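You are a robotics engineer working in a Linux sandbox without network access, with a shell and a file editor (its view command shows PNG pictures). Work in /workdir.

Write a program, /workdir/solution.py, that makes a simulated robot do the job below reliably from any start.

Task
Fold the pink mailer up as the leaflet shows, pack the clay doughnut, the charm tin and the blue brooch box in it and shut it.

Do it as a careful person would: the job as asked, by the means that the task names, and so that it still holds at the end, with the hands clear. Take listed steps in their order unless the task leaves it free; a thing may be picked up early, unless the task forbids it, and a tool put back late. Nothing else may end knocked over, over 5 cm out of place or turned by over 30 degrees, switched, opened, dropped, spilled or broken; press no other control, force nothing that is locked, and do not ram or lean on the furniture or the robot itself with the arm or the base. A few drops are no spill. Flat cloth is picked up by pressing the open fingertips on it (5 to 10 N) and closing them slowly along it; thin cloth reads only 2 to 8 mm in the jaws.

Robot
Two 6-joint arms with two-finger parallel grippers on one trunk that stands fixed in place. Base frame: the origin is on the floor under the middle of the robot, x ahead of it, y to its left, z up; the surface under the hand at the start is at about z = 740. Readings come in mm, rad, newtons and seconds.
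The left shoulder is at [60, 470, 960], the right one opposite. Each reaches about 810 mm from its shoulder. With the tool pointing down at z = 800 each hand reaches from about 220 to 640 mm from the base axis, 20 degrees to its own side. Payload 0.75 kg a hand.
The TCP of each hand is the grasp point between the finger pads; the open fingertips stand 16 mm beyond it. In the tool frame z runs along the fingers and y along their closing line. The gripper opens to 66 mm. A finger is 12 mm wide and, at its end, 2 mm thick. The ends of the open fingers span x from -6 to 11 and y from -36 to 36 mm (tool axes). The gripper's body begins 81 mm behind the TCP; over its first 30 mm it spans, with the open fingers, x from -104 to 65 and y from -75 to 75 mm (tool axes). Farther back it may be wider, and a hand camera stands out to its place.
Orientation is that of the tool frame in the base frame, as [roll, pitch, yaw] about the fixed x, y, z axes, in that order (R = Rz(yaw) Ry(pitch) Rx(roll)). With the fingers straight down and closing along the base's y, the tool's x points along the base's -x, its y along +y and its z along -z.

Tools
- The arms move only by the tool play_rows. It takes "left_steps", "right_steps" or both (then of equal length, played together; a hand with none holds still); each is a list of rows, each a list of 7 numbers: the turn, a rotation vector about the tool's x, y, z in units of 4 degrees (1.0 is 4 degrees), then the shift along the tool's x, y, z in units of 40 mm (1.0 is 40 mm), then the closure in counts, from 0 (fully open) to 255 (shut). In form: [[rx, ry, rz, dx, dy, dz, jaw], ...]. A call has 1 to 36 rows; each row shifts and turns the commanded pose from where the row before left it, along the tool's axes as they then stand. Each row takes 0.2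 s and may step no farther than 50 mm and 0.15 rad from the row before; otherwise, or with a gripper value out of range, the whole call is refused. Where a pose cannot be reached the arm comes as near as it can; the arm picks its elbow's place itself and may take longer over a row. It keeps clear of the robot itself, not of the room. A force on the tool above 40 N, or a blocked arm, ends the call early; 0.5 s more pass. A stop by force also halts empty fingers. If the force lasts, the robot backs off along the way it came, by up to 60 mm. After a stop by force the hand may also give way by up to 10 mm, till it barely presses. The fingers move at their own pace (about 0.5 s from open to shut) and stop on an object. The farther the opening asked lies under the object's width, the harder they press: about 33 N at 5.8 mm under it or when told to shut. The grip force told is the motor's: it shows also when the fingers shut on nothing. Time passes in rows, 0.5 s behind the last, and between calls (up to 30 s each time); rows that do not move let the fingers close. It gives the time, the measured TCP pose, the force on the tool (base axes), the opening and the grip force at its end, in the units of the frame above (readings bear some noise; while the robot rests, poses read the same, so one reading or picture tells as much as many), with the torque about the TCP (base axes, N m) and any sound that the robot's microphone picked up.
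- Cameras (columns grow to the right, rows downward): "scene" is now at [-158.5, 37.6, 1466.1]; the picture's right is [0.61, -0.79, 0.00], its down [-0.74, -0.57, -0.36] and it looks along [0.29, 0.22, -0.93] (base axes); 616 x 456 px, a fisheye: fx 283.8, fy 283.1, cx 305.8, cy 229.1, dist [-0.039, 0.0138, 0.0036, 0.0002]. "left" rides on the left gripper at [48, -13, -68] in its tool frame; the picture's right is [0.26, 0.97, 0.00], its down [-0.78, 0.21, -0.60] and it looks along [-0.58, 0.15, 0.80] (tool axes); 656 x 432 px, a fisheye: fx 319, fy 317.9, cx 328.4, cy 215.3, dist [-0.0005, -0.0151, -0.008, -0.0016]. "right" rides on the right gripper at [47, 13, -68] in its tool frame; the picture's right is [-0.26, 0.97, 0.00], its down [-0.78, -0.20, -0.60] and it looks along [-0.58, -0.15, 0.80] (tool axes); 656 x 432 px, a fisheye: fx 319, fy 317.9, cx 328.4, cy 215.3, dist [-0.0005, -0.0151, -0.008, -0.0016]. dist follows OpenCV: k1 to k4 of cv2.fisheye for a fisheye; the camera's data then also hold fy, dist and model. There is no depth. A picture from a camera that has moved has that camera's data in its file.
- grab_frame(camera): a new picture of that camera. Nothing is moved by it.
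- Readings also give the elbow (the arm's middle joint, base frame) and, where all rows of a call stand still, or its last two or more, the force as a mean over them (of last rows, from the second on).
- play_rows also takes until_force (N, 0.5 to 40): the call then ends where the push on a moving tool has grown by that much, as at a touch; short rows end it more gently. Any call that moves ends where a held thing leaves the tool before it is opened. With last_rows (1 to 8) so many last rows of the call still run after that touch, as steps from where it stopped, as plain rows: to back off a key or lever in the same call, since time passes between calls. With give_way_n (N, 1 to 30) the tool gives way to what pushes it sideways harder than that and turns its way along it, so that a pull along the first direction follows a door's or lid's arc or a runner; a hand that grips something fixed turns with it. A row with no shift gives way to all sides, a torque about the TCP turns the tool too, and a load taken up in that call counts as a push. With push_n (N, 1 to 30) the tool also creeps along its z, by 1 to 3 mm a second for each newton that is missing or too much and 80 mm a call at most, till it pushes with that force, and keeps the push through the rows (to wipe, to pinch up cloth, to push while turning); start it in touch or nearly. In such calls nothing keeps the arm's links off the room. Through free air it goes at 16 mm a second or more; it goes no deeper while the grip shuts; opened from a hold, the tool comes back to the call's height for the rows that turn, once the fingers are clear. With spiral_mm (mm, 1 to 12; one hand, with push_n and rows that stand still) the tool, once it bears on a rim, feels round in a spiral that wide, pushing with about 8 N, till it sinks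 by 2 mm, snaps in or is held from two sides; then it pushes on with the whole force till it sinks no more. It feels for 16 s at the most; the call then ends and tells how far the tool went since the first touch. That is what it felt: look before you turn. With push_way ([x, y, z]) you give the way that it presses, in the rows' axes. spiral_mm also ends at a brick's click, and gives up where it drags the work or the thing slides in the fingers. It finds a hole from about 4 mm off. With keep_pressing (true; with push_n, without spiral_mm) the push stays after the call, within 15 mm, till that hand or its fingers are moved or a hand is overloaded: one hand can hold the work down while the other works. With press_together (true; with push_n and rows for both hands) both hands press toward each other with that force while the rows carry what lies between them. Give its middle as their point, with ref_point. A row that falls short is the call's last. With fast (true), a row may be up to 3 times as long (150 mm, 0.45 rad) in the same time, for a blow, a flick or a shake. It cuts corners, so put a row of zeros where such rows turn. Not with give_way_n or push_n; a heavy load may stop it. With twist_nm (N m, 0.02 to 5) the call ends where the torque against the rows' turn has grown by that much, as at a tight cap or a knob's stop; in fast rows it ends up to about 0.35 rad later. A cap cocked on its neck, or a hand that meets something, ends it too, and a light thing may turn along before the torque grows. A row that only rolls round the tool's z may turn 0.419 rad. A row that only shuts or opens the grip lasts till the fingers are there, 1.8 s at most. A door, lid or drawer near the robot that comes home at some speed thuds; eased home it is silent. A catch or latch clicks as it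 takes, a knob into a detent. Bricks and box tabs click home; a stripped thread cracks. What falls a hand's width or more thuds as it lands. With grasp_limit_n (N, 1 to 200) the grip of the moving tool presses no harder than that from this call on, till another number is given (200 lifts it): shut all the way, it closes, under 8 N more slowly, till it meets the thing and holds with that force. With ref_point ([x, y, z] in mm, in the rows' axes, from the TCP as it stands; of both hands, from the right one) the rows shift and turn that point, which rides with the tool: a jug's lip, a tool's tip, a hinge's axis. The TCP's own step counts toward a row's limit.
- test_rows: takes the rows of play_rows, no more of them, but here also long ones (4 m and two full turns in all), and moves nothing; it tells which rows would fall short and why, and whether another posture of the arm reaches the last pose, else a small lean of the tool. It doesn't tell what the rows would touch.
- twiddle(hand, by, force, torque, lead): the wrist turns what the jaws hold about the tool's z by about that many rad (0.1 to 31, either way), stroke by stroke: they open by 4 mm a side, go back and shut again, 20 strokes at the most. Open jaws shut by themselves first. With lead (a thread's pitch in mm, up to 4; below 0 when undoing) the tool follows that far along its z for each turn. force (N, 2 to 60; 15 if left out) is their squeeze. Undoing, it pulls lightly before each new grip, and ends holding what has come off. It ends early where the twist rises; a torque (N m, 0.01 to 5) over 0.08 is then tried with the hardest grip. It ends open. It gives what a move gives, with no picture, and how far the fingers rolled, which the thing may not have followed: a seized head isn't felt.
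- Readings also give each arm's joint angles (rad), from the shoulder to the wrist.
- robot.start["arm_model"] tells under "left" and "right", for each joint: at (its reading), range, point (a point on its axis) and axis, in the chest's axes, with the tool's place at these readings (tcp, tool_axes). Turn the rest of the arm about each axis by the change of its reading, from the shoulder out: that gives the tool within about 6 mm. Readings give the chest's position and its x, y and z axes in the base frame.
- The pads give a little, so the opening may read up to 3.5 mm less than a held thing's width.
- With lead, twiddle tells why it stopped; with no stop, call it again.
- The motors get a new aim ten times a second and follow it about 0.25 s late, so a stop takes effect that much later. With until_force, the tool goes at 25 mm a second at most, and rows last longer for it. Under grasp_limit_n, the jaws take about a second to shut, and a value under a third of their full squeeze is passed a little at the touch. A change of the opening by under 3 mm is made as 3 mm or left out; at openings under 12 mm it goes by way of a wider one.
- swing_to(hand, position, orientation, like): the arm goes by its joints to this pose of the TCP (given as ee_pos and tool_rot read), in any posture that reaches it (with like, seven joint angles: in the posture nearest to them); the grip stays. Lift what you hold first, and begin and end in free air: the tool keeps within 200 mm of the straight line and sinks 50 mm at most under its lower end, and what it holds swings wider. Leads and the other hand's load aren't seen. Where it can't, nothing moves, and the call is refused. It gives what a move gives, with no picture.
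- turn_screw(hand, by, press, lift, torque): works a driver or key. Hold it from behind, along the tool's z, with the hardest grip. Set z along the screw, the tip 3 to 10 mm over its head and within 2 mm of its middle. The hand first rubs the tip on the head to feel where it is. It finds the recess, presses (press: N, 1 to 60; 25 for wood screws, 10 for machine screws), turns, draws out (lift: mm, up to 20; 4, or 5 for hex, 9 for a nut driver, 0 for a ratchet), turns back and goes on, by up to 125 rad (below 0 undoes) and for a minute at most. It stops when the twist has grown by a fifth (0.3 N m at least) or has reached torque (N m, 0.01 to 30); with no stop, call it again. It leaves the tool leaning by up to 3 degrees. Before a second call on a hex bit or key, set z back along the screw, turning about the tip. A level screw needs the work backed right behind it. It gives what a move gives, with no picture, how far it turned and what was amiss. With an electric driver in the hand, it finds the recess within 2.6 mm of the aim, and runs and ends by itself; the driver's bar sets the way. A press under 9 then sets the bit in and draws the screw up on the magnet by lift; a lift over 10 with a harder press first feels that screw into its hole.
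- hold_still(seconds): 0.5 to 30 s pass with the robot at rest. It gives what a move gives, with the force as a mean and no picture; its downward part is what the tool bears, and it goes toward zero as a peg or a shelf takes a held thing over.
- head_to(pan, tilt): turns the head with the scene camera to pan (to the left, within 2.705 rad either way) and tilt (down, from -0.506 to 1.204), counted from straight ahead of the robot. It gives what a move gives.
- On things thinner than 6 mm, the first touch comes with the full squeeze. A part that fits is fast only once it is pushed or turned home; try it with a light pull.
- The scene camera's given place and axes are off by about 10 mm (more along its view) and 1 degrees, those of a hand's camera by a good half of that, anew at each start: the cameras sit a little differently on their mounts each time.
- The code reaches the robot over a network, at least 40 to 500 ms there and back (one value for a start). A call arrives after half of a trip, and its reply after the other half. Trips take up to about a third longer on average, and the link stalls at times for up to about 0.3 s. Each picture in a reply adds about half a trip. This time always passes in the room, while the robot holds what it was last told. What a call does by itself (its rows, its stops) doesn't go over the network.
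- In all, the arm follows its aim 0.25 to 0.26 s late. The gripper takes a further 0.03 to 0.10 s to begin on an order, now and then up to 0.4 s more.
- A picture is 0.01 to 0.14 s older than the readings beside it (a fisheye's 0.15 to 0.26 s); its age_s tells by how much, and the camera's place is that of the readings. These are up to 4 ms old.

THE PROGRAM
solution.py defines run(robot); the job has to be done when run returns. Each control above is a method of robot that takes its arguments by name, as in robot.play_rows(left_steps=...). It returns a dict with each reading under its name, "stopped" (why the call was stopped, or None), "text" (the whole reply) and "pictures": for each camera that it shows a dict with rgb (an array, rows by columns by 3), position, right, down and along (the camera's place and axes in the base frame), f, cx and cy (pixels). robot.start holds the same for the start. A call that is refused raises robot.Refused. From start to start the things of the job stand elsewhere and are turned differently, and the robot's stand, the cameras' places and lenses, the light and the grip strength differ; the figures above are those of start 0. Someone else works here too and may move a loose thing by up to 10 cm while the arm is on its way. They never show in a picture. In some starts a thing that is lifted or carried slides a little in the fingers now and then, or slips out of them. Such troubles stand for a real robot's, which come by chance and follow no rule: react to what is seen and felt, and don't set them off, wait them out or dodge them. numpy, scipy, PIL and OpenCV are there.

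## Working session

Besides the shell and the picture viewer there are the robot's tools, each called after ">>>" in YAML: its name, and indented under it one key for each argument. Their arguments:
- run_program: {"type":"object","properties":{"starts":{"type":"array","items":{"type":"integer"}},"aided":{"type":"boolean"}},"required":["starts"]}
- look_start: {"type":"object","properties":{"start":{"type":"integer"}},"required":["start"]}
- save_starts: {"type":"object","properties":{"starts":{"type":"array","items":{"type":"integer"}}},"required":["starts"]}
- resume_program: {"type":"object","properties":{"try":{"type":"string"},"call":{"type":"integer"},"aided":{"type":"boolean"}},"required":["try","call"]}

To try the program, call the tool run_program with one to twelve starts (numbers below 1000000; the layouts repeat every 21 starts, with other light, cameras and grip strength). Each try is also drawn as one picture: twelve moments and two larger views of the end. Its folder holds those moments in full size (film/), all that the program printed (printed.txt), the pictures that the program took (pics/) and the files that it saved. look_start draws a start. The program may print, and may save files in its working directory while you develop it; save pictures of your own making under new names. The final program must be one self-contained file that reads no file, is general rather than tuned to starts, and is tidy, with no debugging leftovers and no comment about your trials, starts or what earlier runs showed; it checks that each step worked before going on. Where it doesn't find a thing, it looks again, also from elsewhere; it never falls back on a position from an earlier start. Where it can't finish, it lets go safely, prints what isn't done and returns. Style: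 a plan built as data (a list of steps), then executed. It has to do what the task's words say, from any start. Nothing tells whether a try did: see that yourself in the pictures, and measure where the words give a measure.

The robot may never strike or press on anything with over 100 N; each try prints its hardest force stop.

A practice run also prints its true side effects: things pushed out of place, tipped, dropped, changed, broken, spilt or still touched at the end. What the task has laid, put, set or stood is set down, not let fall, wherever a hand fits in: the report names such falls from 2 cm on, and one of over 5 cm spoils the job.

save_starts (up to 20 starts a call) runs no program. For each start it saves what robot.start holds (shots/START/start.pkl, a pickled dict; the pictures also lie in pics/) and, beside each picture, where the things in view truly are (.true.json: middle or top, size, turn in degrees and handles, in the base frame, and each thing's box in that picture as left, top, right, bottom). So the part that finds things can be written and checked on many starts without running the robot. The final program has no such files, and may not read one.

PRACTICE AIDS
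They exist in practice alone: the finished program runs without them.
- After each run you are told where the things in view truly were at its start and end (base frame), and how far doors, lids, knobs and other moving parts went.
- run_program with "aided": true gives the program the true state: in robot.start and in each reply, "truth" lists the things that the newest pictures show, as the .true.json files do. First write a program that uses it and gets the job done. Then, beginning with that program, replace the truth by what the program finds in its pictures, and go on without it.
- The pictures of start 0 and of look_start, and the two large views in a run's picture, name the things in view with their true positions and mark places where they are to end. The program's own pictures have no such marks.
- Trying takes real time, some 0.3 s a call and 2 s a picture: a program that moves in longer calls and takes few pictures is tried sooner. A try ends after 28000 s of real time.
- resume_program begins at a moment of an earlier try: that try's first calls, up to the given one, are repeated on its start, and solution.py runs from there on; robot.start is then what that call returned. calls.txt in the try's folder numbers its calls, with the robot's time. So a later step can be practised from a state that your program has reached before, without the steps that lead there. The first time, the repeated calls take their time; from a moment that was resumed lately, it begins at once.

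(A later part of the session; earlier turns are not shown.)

```bash
cd /workdir; ls; ls runs; wc -l src/* dev/*.py
```

```text
build.py
dev
mont.py
pics
runs
shots
solution.py
src
start0
tl.py
003_start2
004_start13
005_start13
006_start11
006_start12
006_start13
007_start13
008_start13
009_start13
010_start13
011_start13
012_start13
013_start13
013_start34
013_start55
014_start13
014_start34
015_start13
015_start15
015_start19
015_start7
   112 src/a_geom.py
    86 src/b_model.py
   136 src/c_vision.py
   238 src/d_rig.py
    50 src/e_job.py
    16 dev/an1.py
    14 dev/an10.py
     9 dev/an11.py
    26 dev/an12.py
    45 dev/an2.py
    14 dev/an3.py
    49 dev/an4.py
    25 dev/an5.py
    29 dev/an6.py
    14 dev/an7.py
    37 dev/an8.py
    18 dev/an9.py
    49 dev/base0.py
    23 dev/cam.py
    65 dev/dbg.py
    20 dev/e1.py
    21 dev/e2.py
    11 dev/e3.py
    33 dev/e4.py
    24 dev/kin0.py
    16 dev/kin1.py
   688 dev/lib.py
    65 dev/lib0.py
    18 dev/plot.py
    30 dev/s1.py
    13 dev/s2.py
    26 dev/s3.py
    35 dev/s4.py
    29 dev/s5.py
    64 dev/s6.py
    18 dev/s7.py
    64 dev/s8.py
  2230 total
```

```bash
cd /workdir; cat src/a_geom.py src/b_model.py src/e_job.py
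```

```text
import cv2
import numpy as np
from scipy import ndimage
from scipy.optimize import least_squares
from scipy.spatial.transform import Rotation

# ---------------------------------------------------------------- geometry
# Lengths are in mm. A pose is a 4x4 matrix.

TABLE = 740.0
X, Y, Z = np.eye(3)


class Trouble(Exception):
    """A step did not have the effect that it should have."""


def unit(v):
    v = np.asarray(v, float)
    return v / (np.linalg.norm(v, axis=-1, keepdims=True) + 1e-12)


def sin(degrees):
    return np.sin(np.radians(degrees))


def cos(degrees):
    return np.cos(np.radians(degrees))


def turn(vector):
    return cv2.Rodrigues(np.asarray(vector, float))[0]


def turn_of(matrix):
    return Rotation.from_matrix(matrix[:3, :3]).as_rotvec()


def pose(place=(0, 0, 0), axes=np.eye(3)):
    result = np.eye(4)
    result[:3, :3], result[:3, 3] = axes, place
    return result


def inverse(frame):
    return pose(-frame[:3, 3] @ frame[:3, :3], frame[:3, :3].T)


def carry(frame, points):
    return np.asarray(points, float) @ frame[:3, :3].T + frame[:3, 3]


def nudge(six):
    """A small pose change from three mm and three mrad."""
    return pose(six[:3], turn(six[3:] / 1000))


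def nudge_of(frame):
    return np.r_[frame[:3, 3], 1000 * turn_of(frame)]


def on_table(x, y, degrees):
    return pose((x, y, TABLE), turn(Z * np.radians(degrees)))


def heading(frame):
    return np.degrees(np.arctan2(frame[1, 0], frame[0, 0]))


# ---------------------------------------------------------------- arm kinematics

SIDE = {"left": 1, "right": -1}
OTHER = {"left": "right", "right": "left"}
ELBOW = np.array([59.55, 0, 300.0])
FOREARM, HAND = 300.0, 199.8
TIP = np.array([2.8, 0, 15.4])
OPEN = 66.0


def shoulder(hand):
    return np.array([60, 470 * SIDE[hand], 960.0])


def chain(hand, q):
    """The pose of the TCP, and a point on and the direction of each joint's axis."""
    frames = [np.eye(3)]
    for axis, angle in zip((Z, Y, Y, Z, Y, Z), q):
        frames.append(frames[-1] @ turn(axis * angle))
    root = shoulder(hand)
    elbow = root + frames[2] @ ELBOW
    wrist = elbow + frames[3][:, 2] * FOREARM
    axes = np.array([f @ a for f, a in zip(frames, (Z, Y, Y, Z, Y, Z))])
    return pose(wrist + frames[6][:, 2] * HAND, frames[6]), np.array([root, root, elbow] + [wrist] * 3), axes


def forward(hand, q):
    return chain(hand, q)[0]


def joints(hand, tcp):
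    wrist = carry(tcp, -HAND * Z) - shoulder(hand)
    upper, bend = np.linalg.norm(ELBOW), np.arctan2(ELBOW[0], ELBOW[2])
    span = min(np.linalg.norm(wrist), upper + FOREARM - 1)
    waist = np.arctan2(wrist[1], wrist[0])
    lift = np.arccos((upper ** 2 + span ** 2 - FOREARM ** 2) / (2 * upper * span))
    lean = np.arctan2(np.hypot(*wrist[:2]), wrist[2]) - lift - bend
    elbow = np.arccos((span ** 2 - upper ** 2 - FOREARM ** 2) / (2 * upper * FOREARM)) + bend
    w = (turn(Z * waist) @ turn(Y * (lean + elbow))).T @ tcp[:3, :3]
    return np.array([waist, lean, elbow, np.arctan2(w[1, 2], w[0, 2]),
                     np.arccos(np.clip(w[2, 2], -1, 1)), np.arctan2(w[2, 1], -w[2, 0])])


# ---------------------------------------------------------------- the mailer's die-cut
# Mailer frame: origin under the middle of the floor, x toward the lid, y to the left.

CARD = 3.0
FRONT, SIDEWALL, HEIGHT, LID, TUCK = 56.5, 88.3, 53.0, 109.7, 219.1
EAR_CREASE, WING_CREASE = 85.0, 77.0


def mirrored(half):
    return half + [(x, -y) for x, y in reversed(half)]


def die_cut():
    """Each panel's parent, a point on and the axis of its crease, and its flat outline."""
    panels = {
        "floor": (None, None, None, mirrored([(-FRONT, SIDEWALL), (FRONT, SIDEWALL)])),
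        "front": ("floor", (-FRONT, 0), Y,
                  mirrored([(-99.5, 5), (-109.5, 12.2), (-109.5, EAR_CREASE), (-FRONT, EAR_CREASE)])),
        "back": ("floor", (FRONT, 0), -Y, mirrored([(FRONT, EAR_CREASE), (LID, EAR_CREASE)])),
        "lid": ("back", (LID, 0), -Y, mirrored([(LID, WING_CREASE), (TUCK, WING_CREASE)])),
        "tuck": ("lid", (TUCK, 0), -Y,
                 mirrored([(TUCK, 72.7), (247, 72.5), (254.2, 70.2), (260.1, 65.6), (264, 60), (266.6, 52.9)])),
    }
    ear = [(60.5, EAR_CREASE), (60.5, 134), (64, 137.7), (92.2, 137.7), (106.2, 112.2), (107.8, EAR_CREASE)]
    wing = [(113, WING_CREASE), (114.9, 87.3), (123.2, 98.3), (137.6, 109.7), (159.3, 121.2), (198.1, 121.1),
            (213.4, WING_CREASE)]
    for hand, s in SIDE.items():
        for name, parent, crease, outline in (
                ("front ear", "front", EAR_CREASE, [(-x, y) for x, y in reversed(ear)]),
                ("back ear", "back", EAR_CREASE, ear),
                ("wing", "lid", WING_CREASE, wing),
                ("outer", "floor", SIDEWALL, [(-58, SIDEWALL), (-58, 141.2), (58, 141.2), (58, SIDEWALL)]),
                ("top", hand + " outer", 141.2, [(-54.5, 141.2), (-54, 148.2), (54, 148.2), (54.5, 141.2)]),
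                ("inner", hand + " top", 148.2, [(-54, 148.2), (-51, 199.9), (51, 199.9), (54, 148.2)])):
            panels[hand + " " + name] = (parent, (0, s * crease), s * X, [(x, s * y) for x, y in outline][::s])
    return {name: (*rest, np.array(outline, float)) for name, (*rest, outline) in panels.items()}


PANELS = die_cut()
CREASES = [name for name in PANELS if name != "floor"]


def panel_frames(folds):
    """What carries each panel from the flat blank to its place, for crease angles in degrees."""
    frames = {"floor": np.eye(4)}
    for name in CREASES:
        parent, point, axis, _ = PANELS[name]
        pivot, axes = np.array([*point, CARD / 2]), turn(axis * np.radians(folds.get(name, 0.0)))
        frames[name] = frames[parent] @ pose(pivot - axes @ pivot, axes)
    return frames


def within(outline, points):
    a, b = outline, np.roll(outline, -1, 0)
    x, y = points[..., 0, None], points[..., 1, None]
    crossing = a[:, 0] + (y - a[:, 1]) * (b[:, 0] - a[:, 0]) / (b[:, 1] - a[:, 1] + 1e-9)
    return (((a[:, 1] > y) != (b[:, 1] > y)) & (x < crossing)).sum(-1) % 2 == 1


def rim_points(name, spacing=2.5):
    """Points along a panel's outline, their outward normals, and whether the card is cut there."""
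    outline = PANELS[name][3]
    points, normals = [], []
    for a, b in zip(outline, np.roll(outline, -1, 0)):
        along = unit(b - a)
        for t in np.arange(3, np.linalg.norm(b - a) - 2.9, spacing):
            points.append(a + t * along)
            normals.append((-along[1], along[0]))
    points, normals = np.array(points), np.array(normals)
    cut = ~np.any([within(other[3], points + normals) for other in PANELS.values()], axis=0)
    keep = ~((np.abs(points[:, 1]) > 199) & (np.abs(np.abs(points[:, 0]) - 30) < 13))
    flat = np.zeros((keep.sum(), 1))
    return np.hstack([points[keep], flat + CARD]), np.hstack([normals[keep], flat]), cut[keep]


RIMS = {name: rim_points(name) for name in PANELS}


def blank_rim():
    """The points of the flat blank's outline that have bare table beside them."""
    points, normals, _ = (np.concatenate(part) for part in zip(*RIMS.values()))
    free = ~np.any([within(panel[3], (points + 7 * normals)[:, :2]) for panel in PANELS.values()], axis=0)
    free &= (points[:, 0] > -90) | (np.abs(points[:, 1]) > 14)
    return points[free], normals[free]


# ---------------------------------------------------------------- the job

WORKPLACE = on_table(320, 0, 0)


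def attitude(hand, lean=0.0, toward=0.0, roll=0.0):
    """Tool axes, given for the left hand and mirrored for the right one.

    With no lean and roll the fingers point down and close along y, the camera on the robot's side.
    They are rolled about the vertical, then leant so that they point toward that bearing.
    """
    s = SIDE[hand]
    tilt = turn(np.radians(lean) * np.array([sin(s * toward), -cos(s * toward), 0]))
    return tilt @ turn(Z * np.radians(s * roll)) @ np.diag([-1.0, 1, -1])


class Job:
    def __init__(self, robot):
        self.rig = Rig(robot)
        self.arms = self.rig.arms
        self.place = None
        self.survey = None

    def at(self, hand, point, axes, opening=None, force=(0, 0, 0), finger=0):
        """An aim in the mailer's frame, given for the left hand and mirrored for the right one."""
        flip = np.array([1, SIDE[hand], 1])
        offset = pose(-finger * SIDE[hand] * Y * (opening or 0) / 2)
        tip = self.place @ pose(flip * point, attitude(hand, *axes)) @ offset
        return Aim(tip, opening, self.place[:3, :3] @ (flip * force))

    def park(self):
        for hand in SIDE:
            self.rig.swing(hand, pose((260, 400 * SIDE[hand], 1000), attitude(hand, roll=-40)))

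    def find_blank(self):
        self.rig.take(self.rig.robot.head_to(pan=0.0, tilt=0.85))
        picture = self.rig.picture("scene")
        self.place = search_blank(picture, picture.told)
        if self.place is None:
            raise Trouble("the flat mailer is not in sight")
        self.survey = Survey(self.arms, self.place)

    def sight(self, *hands):
        self.rig.rest()
        seen = [self.survey.add(hand, self.rig.picture(hand)) for hand in hands]
        self.survey.solve()
        self.place = self.survey.places[-1]
        return all(seen)
```

```bash
cd /workdir; cat src/d_rig.py
```

```text
# ---------------------------------------------------------------- moving the soft arms

STIFFNESS = np.array([48.0, 265, 227, 78, 37, 10.4])            # N m per rad
SAG = np.array([0, 3.6, 1.5, 5, 6, 0]) / 1000                   # rad that a joint sinks per N m of weight
FRICTION = np.array([2.8, 5, 5, 3, 4, 3]) / 1000                # rad by which an unloaded joint trails
FRICTION_GROWTH = np.array([0, 0.28, 0.15, 0, 0, 0])            # per N m of weight
CALIBRATION_SPREAD = np.array([10, 10, 10, 40, 40, 50, 5, 5, 2, 9, 8, 11, 10, 10, 10.0])


class Aim:
    """Where the fingertips are to be: their pose, the opening, and the force that they exert."""

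    def __init__(self, tip, opening=None, force=(0, 0, 0)):
        self.tip, self.opening, self.force = tip, opening, np.asarray(force, float)


class Arm:
    """One arm: its calibration, and the commands that make up for its friction and softness."""

    def __init__(self, hand, start):
        self.hand = hand
        self.calibration = np.zeros(15)     # joint offsets, shift of the base, nudge of the camera
        self.trail = np.zeros(6)            # the way that each joint last moved, from -1 to 1
        self.habits = np.c_[np.zeros(6), FRICTION]      # each joint's offset and friction, learnt on the way
        self.doubt = np.array([np.diag([0.008, 0.15 * f]) ** 2 for f in FRICTION])
        self.read(start)
        self.told_mount = inverse(self.reading) @ Picture(start["pictures"][hand]).told
        self.aim = Aim(self.tip, OPEN)
        self.command = self.reading

    def read(self, reply):
        axes = Rotation.from_euler("xyz", reply[self.hand + "_tool_rot"]).as_matrix()
        self.reading = pose(reply[self.hand + "_ee_pos"], axes)
        self.motors = joints(self.hand, self.reading)
        self.opening = reply[self.hand + "_grip_width"]
        self.force = np.array(reply[self.hand + "_wrist_force"])

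    def tool(self, motors, calibration):
        return pose(calibration[6:9]) @ forward(self.hand, motors + calibration[:6] / 1000)

    def mount(self, calibration):
        return pose(calibration[9:12]) @ self.told_mount @ nudge(np.r_[0, 0, 0, calibration[12:]])

    @property
    def tip(self):
        return self.tool(self.motors, self.calibration) @ pose(TIP)

    @property
    def eye(self):
        return self.tool(self.motors, self.calibration) @ self.mount(self.calibration)

    @property
    def miss(self):
        return self.tip[:3, 3] - self.aim.tip[:3, 3]

    def motors_for(self, tip):
        return joints(self.hand, pose(-self.calibration[6:9]) @ tip @ pose(-TIP)) - self.calibration[:6] / 1000

    def leg(self, a, b):
        """The straight way from aim a to aim b, rolling the way that the wrist allows: its length and turn too."""
        za, zb = a.tip[:3, 2], b.tip[:3, 2]
        swing = unit(np.cross(za, zb)) * np.arccos(np.clip(za @ zb, -1, 1))
        roll = turn_of((turn(swing) @ a.tip[:3, :3]).T @ b.tip[:3, :3])[2]
        wrist = (self.motors_for(b.tip) - self.motors_for(a.tip))[5]
        roll += 2 * np.pi * np.round((wrist - roll) / (2 * np.pi))
        shift = b.tip[:3, 3] - a.tip[:3, 3]

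        def part(t):
            tip = pose(a.tip[:3, 3] + t * shift, turn(t * swing) @ a.tip[:3, :3] @ turn(Z * t * roll))
            return Aim(tip, b.opening, a.force + t * (b.force - a.force))

        return part, np.linalg.norm(shift), np.hypot(np.linalg.norm(swing), roll)

    def row(self, aim, motors_before):
        """The row that takes the fingertips to the aim, and the motors' angles there."""
        motors = self.motors_for(aim.tip)
        self.trail = np.clip(self.trail + (motors - motors_before) / 0.0015, -1, 1)
        tcp, points, axes = chain(self.hand, motors)
        torque = np.cross(axes, carry(tcp, TIP) - points) @ aim.force / 1000
        load, terms = self.lag_terms(motors)
        wanted = forward(self.hand, motors - SAG * load + (terms * self.habits).sum(1) + torque / STIFFNESS)
        step = inverse(self.command) @ wanted
        rotation, shift = turn_of(step), step[:3, 3]
        rotation = rotation * min(1, 0.148 / (np.linalg.norm(rotation) + 1e-9))
        shift = shift * min(1, 49 / (np.linalg.norm(shift) + 1e-9))
        self.command, self.aim = self.command @ pose(shift, turn(rotation)), aim
        jaw = int(round(255 * np.clip(1 - aim.opening / OPEN, 0, 1)))
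        return [*map(float, np.degrees(rotation) / 4), *map(float, shift / 40), jaw], motors

    def lag_terms(self, motors):
        """The arm's weight on each joint, and the factors of its offset and its friction."""
        tcp, points, axes = chain(self.hand, motors)
        links = ((7.8, points[1:3].mean(0), 2), (7.4, points[2:4].mean(0), 3), (7.4, points[3] + 85 * tcp[:3, 2], 6))
        load = -sum(weight * np.cross(axes, middle - points)[:, 2] * (np.arange(6) < borne_by)
                    for weight, middle, borne_by in links) / 1000
        return load, np.c_[np.ones(6), self.trail * (1 + FRICTION_GROWTH * np.abs(load))]

    def learn(self):
        """One step of a Kalman filter for each joint, after a move that ended in free air."""
        motors = self.motors_for(self.aim.tip)
        _, terms = self.lag_terms(motors)
        self.doubt[:, 0, 0] += 0.0009 ** 2
        spread = np.einsum("jab,jb->ja", self.doubt, terms)
        noise = np.where(np.abs(self.trail) > 0.99, 0.0028, 0.02)
        gain = spread / ((spread * terms).sum(1) + noise ** 2)[:, None]
        self.habits += gain * np.clip(motors - self.motors, -0.02, 0.02)[:, None]
        self.doubt -= gain[:, :, None] * spread[:, None]


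class Rig:
    """Both arms and the cameras."""

    def __init__(self, robot):
        self.robot = robot
        self.arms = {hand: Arm(hand, robot.start) for hand in SIDE}
        self.heard = ""

    def take(self, reply):
        for arm in self.arms.values():
            arm.read(reply)
        return reply

    def swing(self, hand, tip):
        """Go by the joints to a pose, which also makes the commanded pose known."""
        arm = self.arms[hand]
        motors = arm.motors_for(tip)
        tcp = forward(hand, motors)
        like = np.insert(motors * np.where([1, 0, 0, 1, 0, 1], -SIDE[hand], 1), 2, 0)
        self.take(self.robot.swing_to(hand=hand, position=tcp[:3, 3].tolist(), like=like.tolist(),
                                      orientation=Rotation.from_matrix(tcp[:3, :3]).as_euler("xyz").tolist()))
        arm.command, arm.aim, arm.trail = tcp, Aim(arm.tip, arm.aim.opening), np.zeros(6)

    def move(self, ways, speed=150.0, free=True, **options):
        """Take each hand through its aims, in step with the other, at speed mm per second."""
        ways = {hand: [self.arms[hand].aim] + (way if isinstance(way, list) else [way]) for hand, way in ways.items()}
        aims = {hand: [] for hand in ways}
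        last = max(map(len, ways.values())) - 1
        for index in range(1, last + 1):
            legs = {}
            for hand, way in ways.items():
                a, b = way[min(index, len(way)) - 1], way[min(index, len(way) - 1)]
                b.opening = a.opening if b.opening is None else b.opening
                legs[hand] = self.arms[hand].leg(a, b)
            count = max(int(np.ceil(max(1, length / (0.2 * speed), angle / 0.125))) for _, length, angle in legs.values())
            stages = list(np.arange(1, count + 1) / count)
            if index == last and max(length for _, length, _ in legs.values()) > 5 * count:
                stages.insert(-1, 1 - 0.25 / count)
            for hand, (part, _, _) in legs.items():
                aims[hand] += [part(t) for t in stages]
        total = len(next(iter(aims.values())))
        for batch in np.array_split(np.arange(total), -(-total // 36)):
            steps = {}
            for hand in aims:
                arm, rows = self.arms[hand], []
                motors = arm.motors if total == 1 else arm.motors_for(arm.aim.tip)
                for n in batch:
                    row, motors = arm.row(aims[hand][n], motors)
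                    rows.append(row)
                steps[hand + "_steps"] = rows
            reply = self.take(self.robot.play_rows(**steps, **options))
            if reply["stopped"]:
                for arm in self.arms.values():
                    arm.command, arm.aim = arm.reading, Aim(arm.tip, arm.aim.opening)
                raise Trouble("a move was stopped: " + reply["stopped"])
        if free:
            for hand in aims:
                self.arms[hand].learn()

    def settle(self, *hands, tolerance=1.2, tries=4):
        """Correct hands in free air until they are where they were sent."""
        for _ in range(tries):
            off = [hand for hand in hands if np.linalg.norm(self.arms[hand].miss) > tolerance]
            if not off:
                return
            self.move({hand: self.arms[hand].aim for hand in off})

    def picture(self, camera):
        return Picture(self.robot.grab_frame(camera=camera)["pictures"][camera])

    def rest(self, seconds=0.5):
        self.take(self.robot.hold_still(seconds=seconds))


# ---------------------------------------------------------------- calibration on the flat blank

class Survey:
    """Finds the arms' joint offsets and the cameras' mounts from sightings of the flat blank."""

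    def __init__(self, arms, place):
        self.arms = arms
        self.places = [place]
        self.sightings, self.finger_pictures, self.fingers = [], {}, {}

    def add(self, hand, picture):
        arm = self.arms[hand]
        sighting = sight_blank(picture, inverse(self.places[-1]) @ arm.eye, (50, 35, 22, 14, 8, 5, 3))
        if sighting is None:
            return False
        eye, covariance = sighting
        weight = np.linalg.cholesky(np.linalg.inv(covariance + np.diag([0.09] * 3 + [2.5] * 3))).T
        self.sightings.append((hand, arm.motors, len(self.places) - 1, inverse(eye), weight))
        if arm.opening > OPEN - 3:
            self.finger_pictures[hand] = picture, arm.opening
        return True

    def add_fingers(self):
        for reach in (12, 4):
            for hand, (picture, opening) in self.finger_pictures.items():
                arm = self.arms[hand]
                self.fingers[hand] = picture, *find_finger_edges(picture, arm.mount(arm.calibration), opening, reach)
            self.solve()

    def solve(self):
        def unpack(v):
            return dict(zip(SIDE, v[:30].reshape(2, 15))), [on_table(*place) for place in v[30:].reshape(-1, 3)]

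        def misses(v):
            calibrations, places = unpack(v)
            parts = [c / CALIBRATION_SPREAD for c in calibrations.values()] + [(v - guess)[30:] / 100]
            for hand, motors, index, seen, weight in self.sightings:
                arm, c = self.arms[hand], calibrations[hand]
                parts.append(weight @ nudge_of(seen @ inverse(places[index]) @ arm.tool(motors, c) @ arm.mount(c)))
            for hand, (picture, points, pixels, across) in self.fingers.items():
                mount = self.arms[hand].mount(calibrations[hand])
                parts.append(((picture.project(mount, points) - pixels) * across).sum(1) / 2)
            return np.concatenate(parts)

        guess = np.concatenate([arm.calibration for arm in self.arms.values()]
                               + [[*place[:2, 3], heading(place)] for place in self.places])
        fit = least_squares(misses, guess, loss="soft_l1", f_scale=3, x_scale="jac", max_nfev=15)
        calibrations, self.places = unpack(fit.x)
        for hand, arm in self.arms.items():
            motors = arm.motors_for(arm.aim.tip)
            arm.calibration = calibrations[hand]
            arm.aim.tip = arm.tool(motors, arm.calibration) @ pose(TIP)
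        return np.sqrt(np.mean(fit.fun ** 2))
```

```bash
cd /workdir; cat src/c_vision.py; cat dev/dbg.py; cat build.py; cat dev/s1.py; cat dev/s8.py
```

```text
# ---------------------------------------------------------------- pictures

class Picture:
    """A fisheye picture with its lens model."""

    def __init__(self, data):
        self.rgb = cv2.GaussianBlur(np.asarray(data["rgb"], np.float32), (0, 0), 0.8)
        self.focal = np.array([data["f"], data["fy"]])
        self.centre = np.array([data["cx"], data["cy"]])
        self.dist = np.r_[np.asarray(data["dist"])[::-1], 1]
        u, _, v = np.linalg.svd(np.c_[data["right"], data["down"], data["along"]])
        self.told = pose(data["position"], u @ v)

    def project(self, eye, points):
        p = carry(inverse(eye), points)
        radius = np.hypot(p[..., 0], p[..., 1]) + 1e-9
        angle = np.arctan2(radius, p[..., 2])
        bent = angle * np.polyval(self.dist, np.minimum(angle, 1.3) ** 2)
        return self.centre + self.focal * p[..., :2] * (bent / radius)[..., None]

    def rays(self, eye, pixels):
        p = (np.asarray(pixels, float) - self.centre) / self.focal
        bent = angle = np.linalg.norm(p, axis=-1, keepdims=True) + 1e-9
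        for _ in range(8):
            angle = bent / np.polyval(self.dist, np.minimum(angle, 1.3) ** 2)
        return np.concatenate([np.sin(angle) * p / bent, np.cos(angle)], -1) @ eye[:3, :3].T

    def sample(self, pixels):
        return cv2.remap(self.rgb, pixels.astype(np.float32), None, cv2.INTER_LINEAR)

    def across(self, eye, points, tangents, outward):
        """Where edge points lie in the picture, and the picture's direction across the edge."""
        pixels = self.project(eye, points)
        across = unit((self.project(eye, points + 0.5 * tangents) - pixels)[:, ::-1] * (1, -1))
        sign = ((self.project(eye, points + 0.5 * outward) - pixels) * across).sum(1)
        return pixels, across * np.where(sign < 0, -1, 1)[:, None]


def rose(rgb):
    """How far a colour leans to magenta; about zero for wood and for all greys."""
    return rgb @ np.array([0.67, -1, 0.33], np.float32)


def pinkness(rgb):
    return rose(rgb) / (rgb.max(-1) + 1)


def find_blank_edges(picture, eye, points, normals, reach):
    pixels, across = picture.across(eye, points, np.cross(Z, normals), normals)
    steps = np.arange(-reach - 4, reach + 4.01, 0.5)
    strip = picture.sample(pixels[:, None] + across[:, None] * steps[:, None])
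    pink, light, tint = pinkness(strip), strip.max(-1), rose(strip)
    lit = light > 0.4 * np.percentile(light, 90)
    if lit.sum() < 100:
        return np.zeros(len(points), bool), pixels, across
    low, high = np.percentile(pink[lit], [15, 85])
    middle = (low + high) / 2
    fall = np.maximum(tint[:, 7:-9] - tint[:, 9:-7], 0)
    rated = fall * (lit[:, :-16] & lit[:, 16:] & (pink[:, :-16] > middle + 0.02) & (pink[:, 16:] < middle - 0.02))
    weight = fall ** 2 * (np.abs(np.arange(fall.shape[1]) - rated.argmax(1)[:, None]) <= 3)
    shift = (weight * steps[8:-8]).sum(1) / (weight.sum(1) + 1e-9)
    return rated.max(1) > 3, pixels + across * shift[:, None], across


def sight_blank(picture, eye, reaches):
    """The camera's pose over the flat blank and its covariance, from a guess; None if it isn't seen."""
    points, normals = blank_rim()
    for reach in reaches:
        seen, pixels, across = find_blank_edges(picture, eye, points, normals, reach)
        if seen.sum() < 60:
            return None

        def misses(six):
            miss = (picture.project(eye @ nudge(six), points[seen]) - pixels[seen]) * across[seen]
            return np.r_[miss.sum(1), six * reach * np.repeat([0.005, 0.001], 3)]

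        fit = least_squares(misses, np.zeros(6), loss="cauchy", f_scale=reach / 6, x_scale=np.repeat([1, 5], 3))
        eye = eye @ nudge(fit.x)
    if (np.abs(fit.fun) < 0.7).mean() < 0.75:
        return None
    return eye, 0.5 * np.linalg.inv(fit.jac.T @ fit.jac)


def finger_outline(opening):
    """Points on the open fingers' outline as the hand's camera sees it: place, tangent, outward."""
    rows = []
    for start, tangent, outward, lengths in (
            ((-2.2, 0.07, 15.4), (-0.355, 0.098, -1), (-1, -1, 0), np.arange(3, 52, 3)),
            ((-2.2, 0.07, 15.4), (1, 0, 0), (0, -1, 1), np.arange(2.5, 8, 1.25)),
            ((7.8, 1.77, 15.4), (0.198, 0.444, -1), (1, 1, 0), np.arange(3, 34, 2))):
        for flip in ((1, 1, 1), (1, -1, 1)):
            rows += [np.array([start + n * np.array(tangent) + Y * opening / 2, tangent, outward]) * flip
                     for n in lengths]
    return np.moveaxis(np.array(rows), 1, 0)


def find_finger_edges(picture, mount, opening, reach):
    points, tangents, outward = finger_outline(opening)
    pixels, across = picture.across(mount, points, tangents, outward)
    steps = np.arange(-reach - 0.5, reach + 0.6, 0.5)
    light = picture.sample(pixels[:, None] + across[:, None] * steps[:, None]).max(-1)
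    rise = np.maximum(light[:, 2:] - light[:, :-2], 0)
    weight = rise ** 2 * (np.abs(np.arange(rise.shape[1]) - rise.argmax(1)[:, None]) <= 3)
    shift = (weight * steps[1:-1]).sum(1) / (weight.sum(1) + 1e-9)
    seen = rise.max(1) > 12
    return points[seen], (pixels + across * shift[:, None])[seen], across[seen]


def plan_view(picture, eye, height, cell):
    """The picture laid onto the level plane at that height, and each cell's place."""
    x, y = np.meshgrid(np.arange(60, 820, cell), np.arange(-520, 640, cell), indexing="ij")
    places = np.stack([x, y, np.full(x.shape, TABLE + height)], -1)
    return picture.sample(picture.project(eye, places)), places


def search_blank(picture, eye, cell=4.0):
    """Match the blank's shape at all places and angles in the pink parts of a picture."""
    view, places = plan_view(picture, eye, CARD, cell)
    lit = view.max(-1) > 0.55 * np.percentile(view.max(-1), 70)
    pink = pinkness(view)
    evidence = (np.clip((pink - np.median(pink[lit]) - 0.08) / 0.05, -1, 1) * lit).astype(np.float32)
    half = int(280 / cell)
    evidence = np.pad(evidence, half)
    best = (-np.inf, None)
    for degrees in range(-180, 180, 3):
        shape = np.zeros((2 * half + 1,) * 2, np.float32)
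        for *_, outline in PANELS.values():
            corners = outline @ turn(Z * np.radians(degrees))[:2, :2].T / cell + half
            cv2.fillPoly(shape, [np.round(corners[:, ::-1]).astype(np.int32)], 1)
        score = cv2.matchTemplate(evidence, shape, cv2.TM_CCORR) / shape.sum()
        peak = np.unravel_index(score.argmax(), score.shape)
        if score[peak] > best[0]:
            best = (score[peak], on_table(*places[peak][:2], degrees))
    return best[1] if best[0] > 0.35 else None


# ---- development harness
import pickle, time, base64, zlib, traceback
np.set_printoptions(precision=1, suppress=True, linewidth=220)
LOG=[]; REC=[]
def log(*a): LOG.append(' '.join(str(x) for x in a))
TN={'front wall':'front','back wall':'back','lid':'lid','tuck flap':'tuck'}
for _h in ('left','right'):
    for _a,_b in (('front ear','front ear'),('back ear','back ear'),('lid wing','wing'),('outer wall','outer'),('wall top','top'),('inner wall','inner')): TN[_h+' '+_a]=_h+' '+_b
def short(n): return n.replace('left ','L').replace('right ','R').replace('front ear','fe').replace('back ear','be').replace('outer','o').replace('inner','i').replace('top','t').replace('wing','w')
def fmt(f,lim=0.6): return ' '.join(f'{short(k)}={f[k]:.0f}' for k in CREASES if k in f and abs(f[k])>lim)
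class Spy:
    def __init__(s,robot): s.r=robot; s.start=robot.start; s.Refused=robot.Refused; s.n=0; s.job=None; s.folds={}; s.now={}; s.things={}; s.t=0; s.see(robot.start)
    def see(s,rep):
        s.now={}
        for t in rep.get('truth') or []:
            if 'now' in t: s.now[TN[t['name'][12:]]]=t['now']
            else: s.things[t['name']]=t
        s.folds.update(s.now)
    def state(s):
        m=s.things.get('pink mailer')
        return (f"M{[int(v) for v in m['centre']]}a{m['yaw']+90:.0f}"+(f"t{m['tilt']}" if m['tilt'] else '')+' '+fmt(s.now)) if m else ''
    def __getattr__(s,name):
        def call(**kw):
            rep=getattr(s.r,name)(**kw); s.n+=1; s.see(rep); s.t=rep.get('t',s.t); s.name=name; s.kw=kw; s.rep=rep
            REC.append((s.n,name,kw,rep)); return rep
        return call
_take=Rig.take
def take(self,reply):
    _take(self,reply); s=self.robot; o=f'{s.n} t{s.t:.0f}'; B=inverse(s.job.place) if s.job is not None and getattr(s.job,'place',None) is not None else np.eye(4)
    for h,a in self.arms.items():
        if h+'_steps' in s.kw: o+=f" {h[0].upper()}{(B@a.tip)[:3,3]} miss{a.miss} F{a.force.round().astype(int)} w{a.opening:.1f}"
    extra=[f'{k}:{v}' for k,v in reply.items() if 'sound' in k or 'hear' in k or 'short' in k]
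    log(o,s.state(),*extra,reply['stopped'] or ''); return reply
Rig.take=take
def dump(job):
    r=job.rig.robot; job.rig.robot=None; b=pickle.dumps(plain(job)); job.rig.robot=r; return b
def plain(o):
    if isinstance(o,Picture): return None
    if isinstance(o,dict): return {k:plain(v) for k,v in o.items()}
    if type(o) in (list,tuple): return type(o)(plain(v) for v in o)
    if type(o).__name__ in globals() and hasattr(o,'__dict__'): return {'__cls':type(o).__name__,**plain(o.__dict__)}
    return o
def unplain(o):
    if isinstance(o,dict):
        d={k:unplain(v) for k,v in o.items() if k!='__cls'}
        if '__cls' not in o: return d
        x=object.__new__(globals()[o['__cls']]); x.__dict__.update(d); return x
    if type(o) in (list,tuple): return type(o)(unplain(v) for v in o)
    return o
MARKS={}
def mark(job,name): n=job.rig.robot.n; MARKS[name]=(n,dump(job)); log(f'== {name} (call {n})')
def run(robot):
    spy=Spy(robot); t0=time.time()
    if STATE:
        spy.n,b=pickle.loads(zlib.decompress(base64.b64decode(STATE))); job=unplain(pickle.loads(b)); job.rig.robot=spy
        for k,v in Job(spy).__dict__.items() if 'left' in robot.start.get('pictures',{}) and 'right' in robot.start['pictures'] else (): job.__dict__.setdefault(k,v)
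    else: job=Job(spy)
    spy.job=job
    try: script(job)
    except Exception: log(traceback.format_exc())
    mark(job,'end'); log('real',round(time.time()-t0),'cpu',round(time.process_time()))
    open('log.txt','w').write('\n'.join(LOG)+'\n'); pickle.dump(MARKS,open('marks.pkl','wb'))
    for n,name,kw,rep in REC:
        for p in rep.get('pictures',{}).values(): p['rgb']=cv2.imencode('.png',np.asarray(p['rgb']))[1]
    pickle.dump(REC,open('rec.pkl','wb'))
"""build.py script.py [run_dir mark]: dev solution = src/*.py + harness + script (optionally resuming from a mark)."""
import sys,glob,pickle,base64,zlib
s=''.join(open(f).read() for f in sorted(glob.glob('/workdir/src/*.py'))); st=None
if len(sys.argv)>2:
    m=pickle.load(open(sys.argv[2]+'/marks.pkl','rb'))[sys.argv[3]]; st=base64.b64encode(zlib.compress(pickle.dumps(m))).decode(); print('resume at call',m[0])
lib=s+open('/workdir/dev/dbg.py').read()
open('/workdir/dev/lib.py','w').write(lib+'STATE=None\n')
open('/workdir/solution.py','w').write(lib+f'STATE={st!r}\n'+open(sys.argv[1]).read())
compile(open('/workdir/solution.py').read(),'s','exec')
def slide(job,goal,spots):
    rig=job.rig; start=job.place
    def A(h,place,z,f=(0,0,0)):
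        p=carry(place,(*spots[h],z)); b=np.degrees(np.arctan2(p[1]*SIDE[h]-470,p[0]-60))
        return Aim(pose(p,attitude(h,35,b,b)),0,f)
    rig.move({h:[A(h,start,70),A(h,start,20)] for h in SIDE})
    rig.move({h:[A(h,start,7),A(h,start,7,(0,0,-5))] for h in SIDE},30,False)
    ps=[on_table(*(start[:2,3]+t*(goal-start)[:2,3]),heading(start)+t*(heading(goal)-heading(start))) for t in np.linspace(0,1,7)]
    def drag(h,a,b): return 2.0*unit(carry(b,(*spots[h],0))-carry(a,(*spots[h],0)))-5*Z
    rig.move({h:[A(h,b,7,drag(h,a,b)) for a,b in zip(ps,ps[1:])] for h in SIDE},50,False)
    rig.move({h:[A(h,goal,7),A(h,goal,50)] for h in SIDE},50)
    job.place=goal
def setup(job):
    rig=job.rig
    job.park(); job.find_blank(); log(job.place[:3,3],heading(job.place))
    for h in SIDE:
        for p,a in (((20,70,190),(0,0,-60)),((0,80,110),(30,-90,-150)),((60,60,110),(25,-130,-20)),((30,90,90),(35,-30,-90))):
            y=np.clip(job.place[1,3]*SIDE[h]+p[1],30,400)*SIDE[h]
            rig.move({h:Aim(pose((max(job.place[0,3],300)+p[0],y,TABLE+p[2]),attitude(h,*a)),OPEN)})
            log(job.sight(h),job.arms[h].calibration,job.place[:3,3],heading(job.place))
        rig.move({h:Aim(pose((300,(400 if h=='left' else 100)*SIDE[h],930),attitude(h,0,0,-60)))})
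    job.survey.add_fingers(); job.place=job.survey.places[-1]
    slide(job,on_table(350,0,40),{'left':(130,60),'right':(0,-120)})
    job.survey.places.append(job.place)
    for p,a in (((370,150,150),(10,-90,-90)),((350,150,70),(45,-90,0))):
        rig.move({h:Aim(pose((p[0],p[1]*SIDE[h],TABLE+p[2]),attitude(h,*a)),OPEN) for h in SIDE})
        log(job.sight(*SIDE),job.place[:3,3],heading(job.place),job.survey.solve())
    for h in SIDE: log('cal',job.arms[h].calibration)
    rig.picture('scene'); rig.rest()
    mark(job,'flat')
def slide(job,goal,spots):
    rig=job.rig; start=job.place
    def A(h,place,z,f=(0,0,0)):
        p=carry(place,(*spots[h],z)); b=np.degrees(np.arctan2(p[1]*SIDE[h]-470,p[0]-60))
        return Aim(pose(p,attitude(h,35,b,b)),0,f)
    rig.move({h:[A(h,start,70),A(h,start,20)] for h in SIDE})
    rig.move({h:[A(h,start,7),A(h,start,7,(0,0,-5))] for h in SIDE},30,False)
    ps=[on_table(*(start[:2,3]+t*(goal-start)[:2,3]),heading(start)+t*(heading(goal)-heading(start))) for t in np.linspace(0,1,7)]
    def drag(h,a,b): return 2.0*unit(carry(b,(*spots[h],0))-carry(a,(*spots[h],0)))-5*Z
    rig.move({h:[A(h,b,7,drag(h,a,b)) for a,b in zip(ps,ps[1:])] for h in SIDE},50,False)
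    rig.move({h:[A(h,goal,7),A(h,goal,50)] for h in SIDE},50)
    job.place=goal
def setup(job):
    rig=job.rig
    job.park(); job.find_blank(); log(job.place[:3,3],heading(job.place))
    for h in SIDE:
        for p,a in (((20,70,190),(0,0,-60)),((0,80,110),(30,-90,-150)),((60,60,110),(25,-130,-20)),((30,90,90),(35,-30,-90))):
            y=np.clip(job.place[1,3]*SIDE[h]+p[1],30,400)*SIDE[h]
            rig.move({h:Aim(pose((max(job.place[0,3],300)+p[0],y,TABLE+p[2]),attitude(h,*a)),OPEN)})
            log(job.sight(h),job.arms[h].calibration,job.place[:3,3],heading(job.place))
        rig.move({h:Aim(pose((300,(400 if h=='left' else 100)*SIDE[h],930),attitude(h,0,0,-60)))})
    job.survey.add_fingers(); job.place=job.survey.places[-1]
    slide(job,on_table(350,0,40),{'left':(130,60),'right':(0,-120)})
    job.survey.places.append(job.place)
    for p,a in (((370,150,150),(10,-90,-90)),((350,150,70),(45,-90,0))):
        rig.move({h:Aim(pose((p[0],p[1]*SIDE[h],TABLE+p[2]),attitude(h,*a)),OPEN) for h in SIDE})
        log(job.sight(*SIDE),job.place[:3,3],heading(job.place),job.survey.solve())
    for h in SIDE: log('cal',job.arms[h].calibration)
    rig.picture('scene'); rig.rest()
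    mark(job,'flat')
def script(job):
    setup(job)
    rig=job.rig; h,o='right','left'; ao=(40,-130,-130); S=rig.robot
    A=lambda x,z,f=(0,0,0),lean=8:job.at(h,(x,35,z),(lean,0,-90),66,f,-1)
    rig.move({o:job.at(o,(35,0,30),ao,60),h:A(-116,50)})
    rig.move({o:[job.at(o,(35,0,7),ao),job.at(o,(35,0,7),ao,force=(0,0,-14))]},25,False)
    e=-109.5; c=-56.5; r=53
    def edge(top,lean,push,speed):
        B=lambda x,z,f=(0,0,0):A(x,z,f,lean)
        E=lambda a:B(c-r*cos(a)-1.5*sin(a),2.5+r*sin(a)-1.5*cos(a),(push*cos(a),0,-push*sin(a)))
        rig.move({h:B(e-6,10)},60); rig.settle(h,tolerance=2)
        rig.move({h:B(e-4,1)},20,False)
        rig.move({h:[B(e,-3,(push,0,0)),B(e,1.5,(push,0,0))]},6,False)
        rig.move({h:[E(t) for t in np.arange(5,top+1,5)]},speed,False)
        log('RES',lean,push,speed,S.folds['front'])
        return E,B
    rig.picture(h)
    for lean,push,speed in ((8,3,25),(8,6,25),(20,3,25),(20,6,25),(35,6,25),(8,4.5,10)):
        E,B=edge(20,lean,push,speed)
        rig.move({h:B(e-10,18)},60,False)
    for k in range(3):
        E,B=edge(60,8,6,30)
        rig.move({h:B(e-10,45)},60,False); log('REST60',S.folds['front'])
        if S.folds['front']>10: break
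    rig.picture(h); rig.picture(o)
    P=lambda a,r=44:job.at(h,(c-r*cos(a)-4*sin(a),35,1.5+r*sin(a)-4*cos(a)),(35,np.interp(a,(60,130),(0,-60)),-90),0)
    rig.move({h:[P(15,70),P(15)]},60)
    rig.move({h:[P(t) for t in np.arange(20,161,10)]},60,False); log('MAX',S.folds['front']); rig.rest(10); log('MAX',S.folds['front'])
    rig.move({h:[P(t) for t in np.arange(150,59,-15)]},60,False); log('REST',S.folds['front'])
    Q=lambda a,z=32,r=40:job.at(h,(c+r*sin(a),85+r*cos(a),z),(10,-90,-90),0)
    rig.move({h:[P(60,90),Q(45,85),Q(45)]}); rig.picture(h)
    for a in (-15,-30,-45,-60): rig.move({h:[Q(a+15),Q(a)]},60,False); log('NEG',a,S.folds.get('right front ear'),S.folds['front'])
    rig.move({h:[Q(-30),Q(0),Q(30),Q(30,100)]},80,False); log('NEGREST',S.folds.get('right front ear'),S.folds['front'])
    rig.picture(h); rig.picture(o); rig.picture('scene')
```

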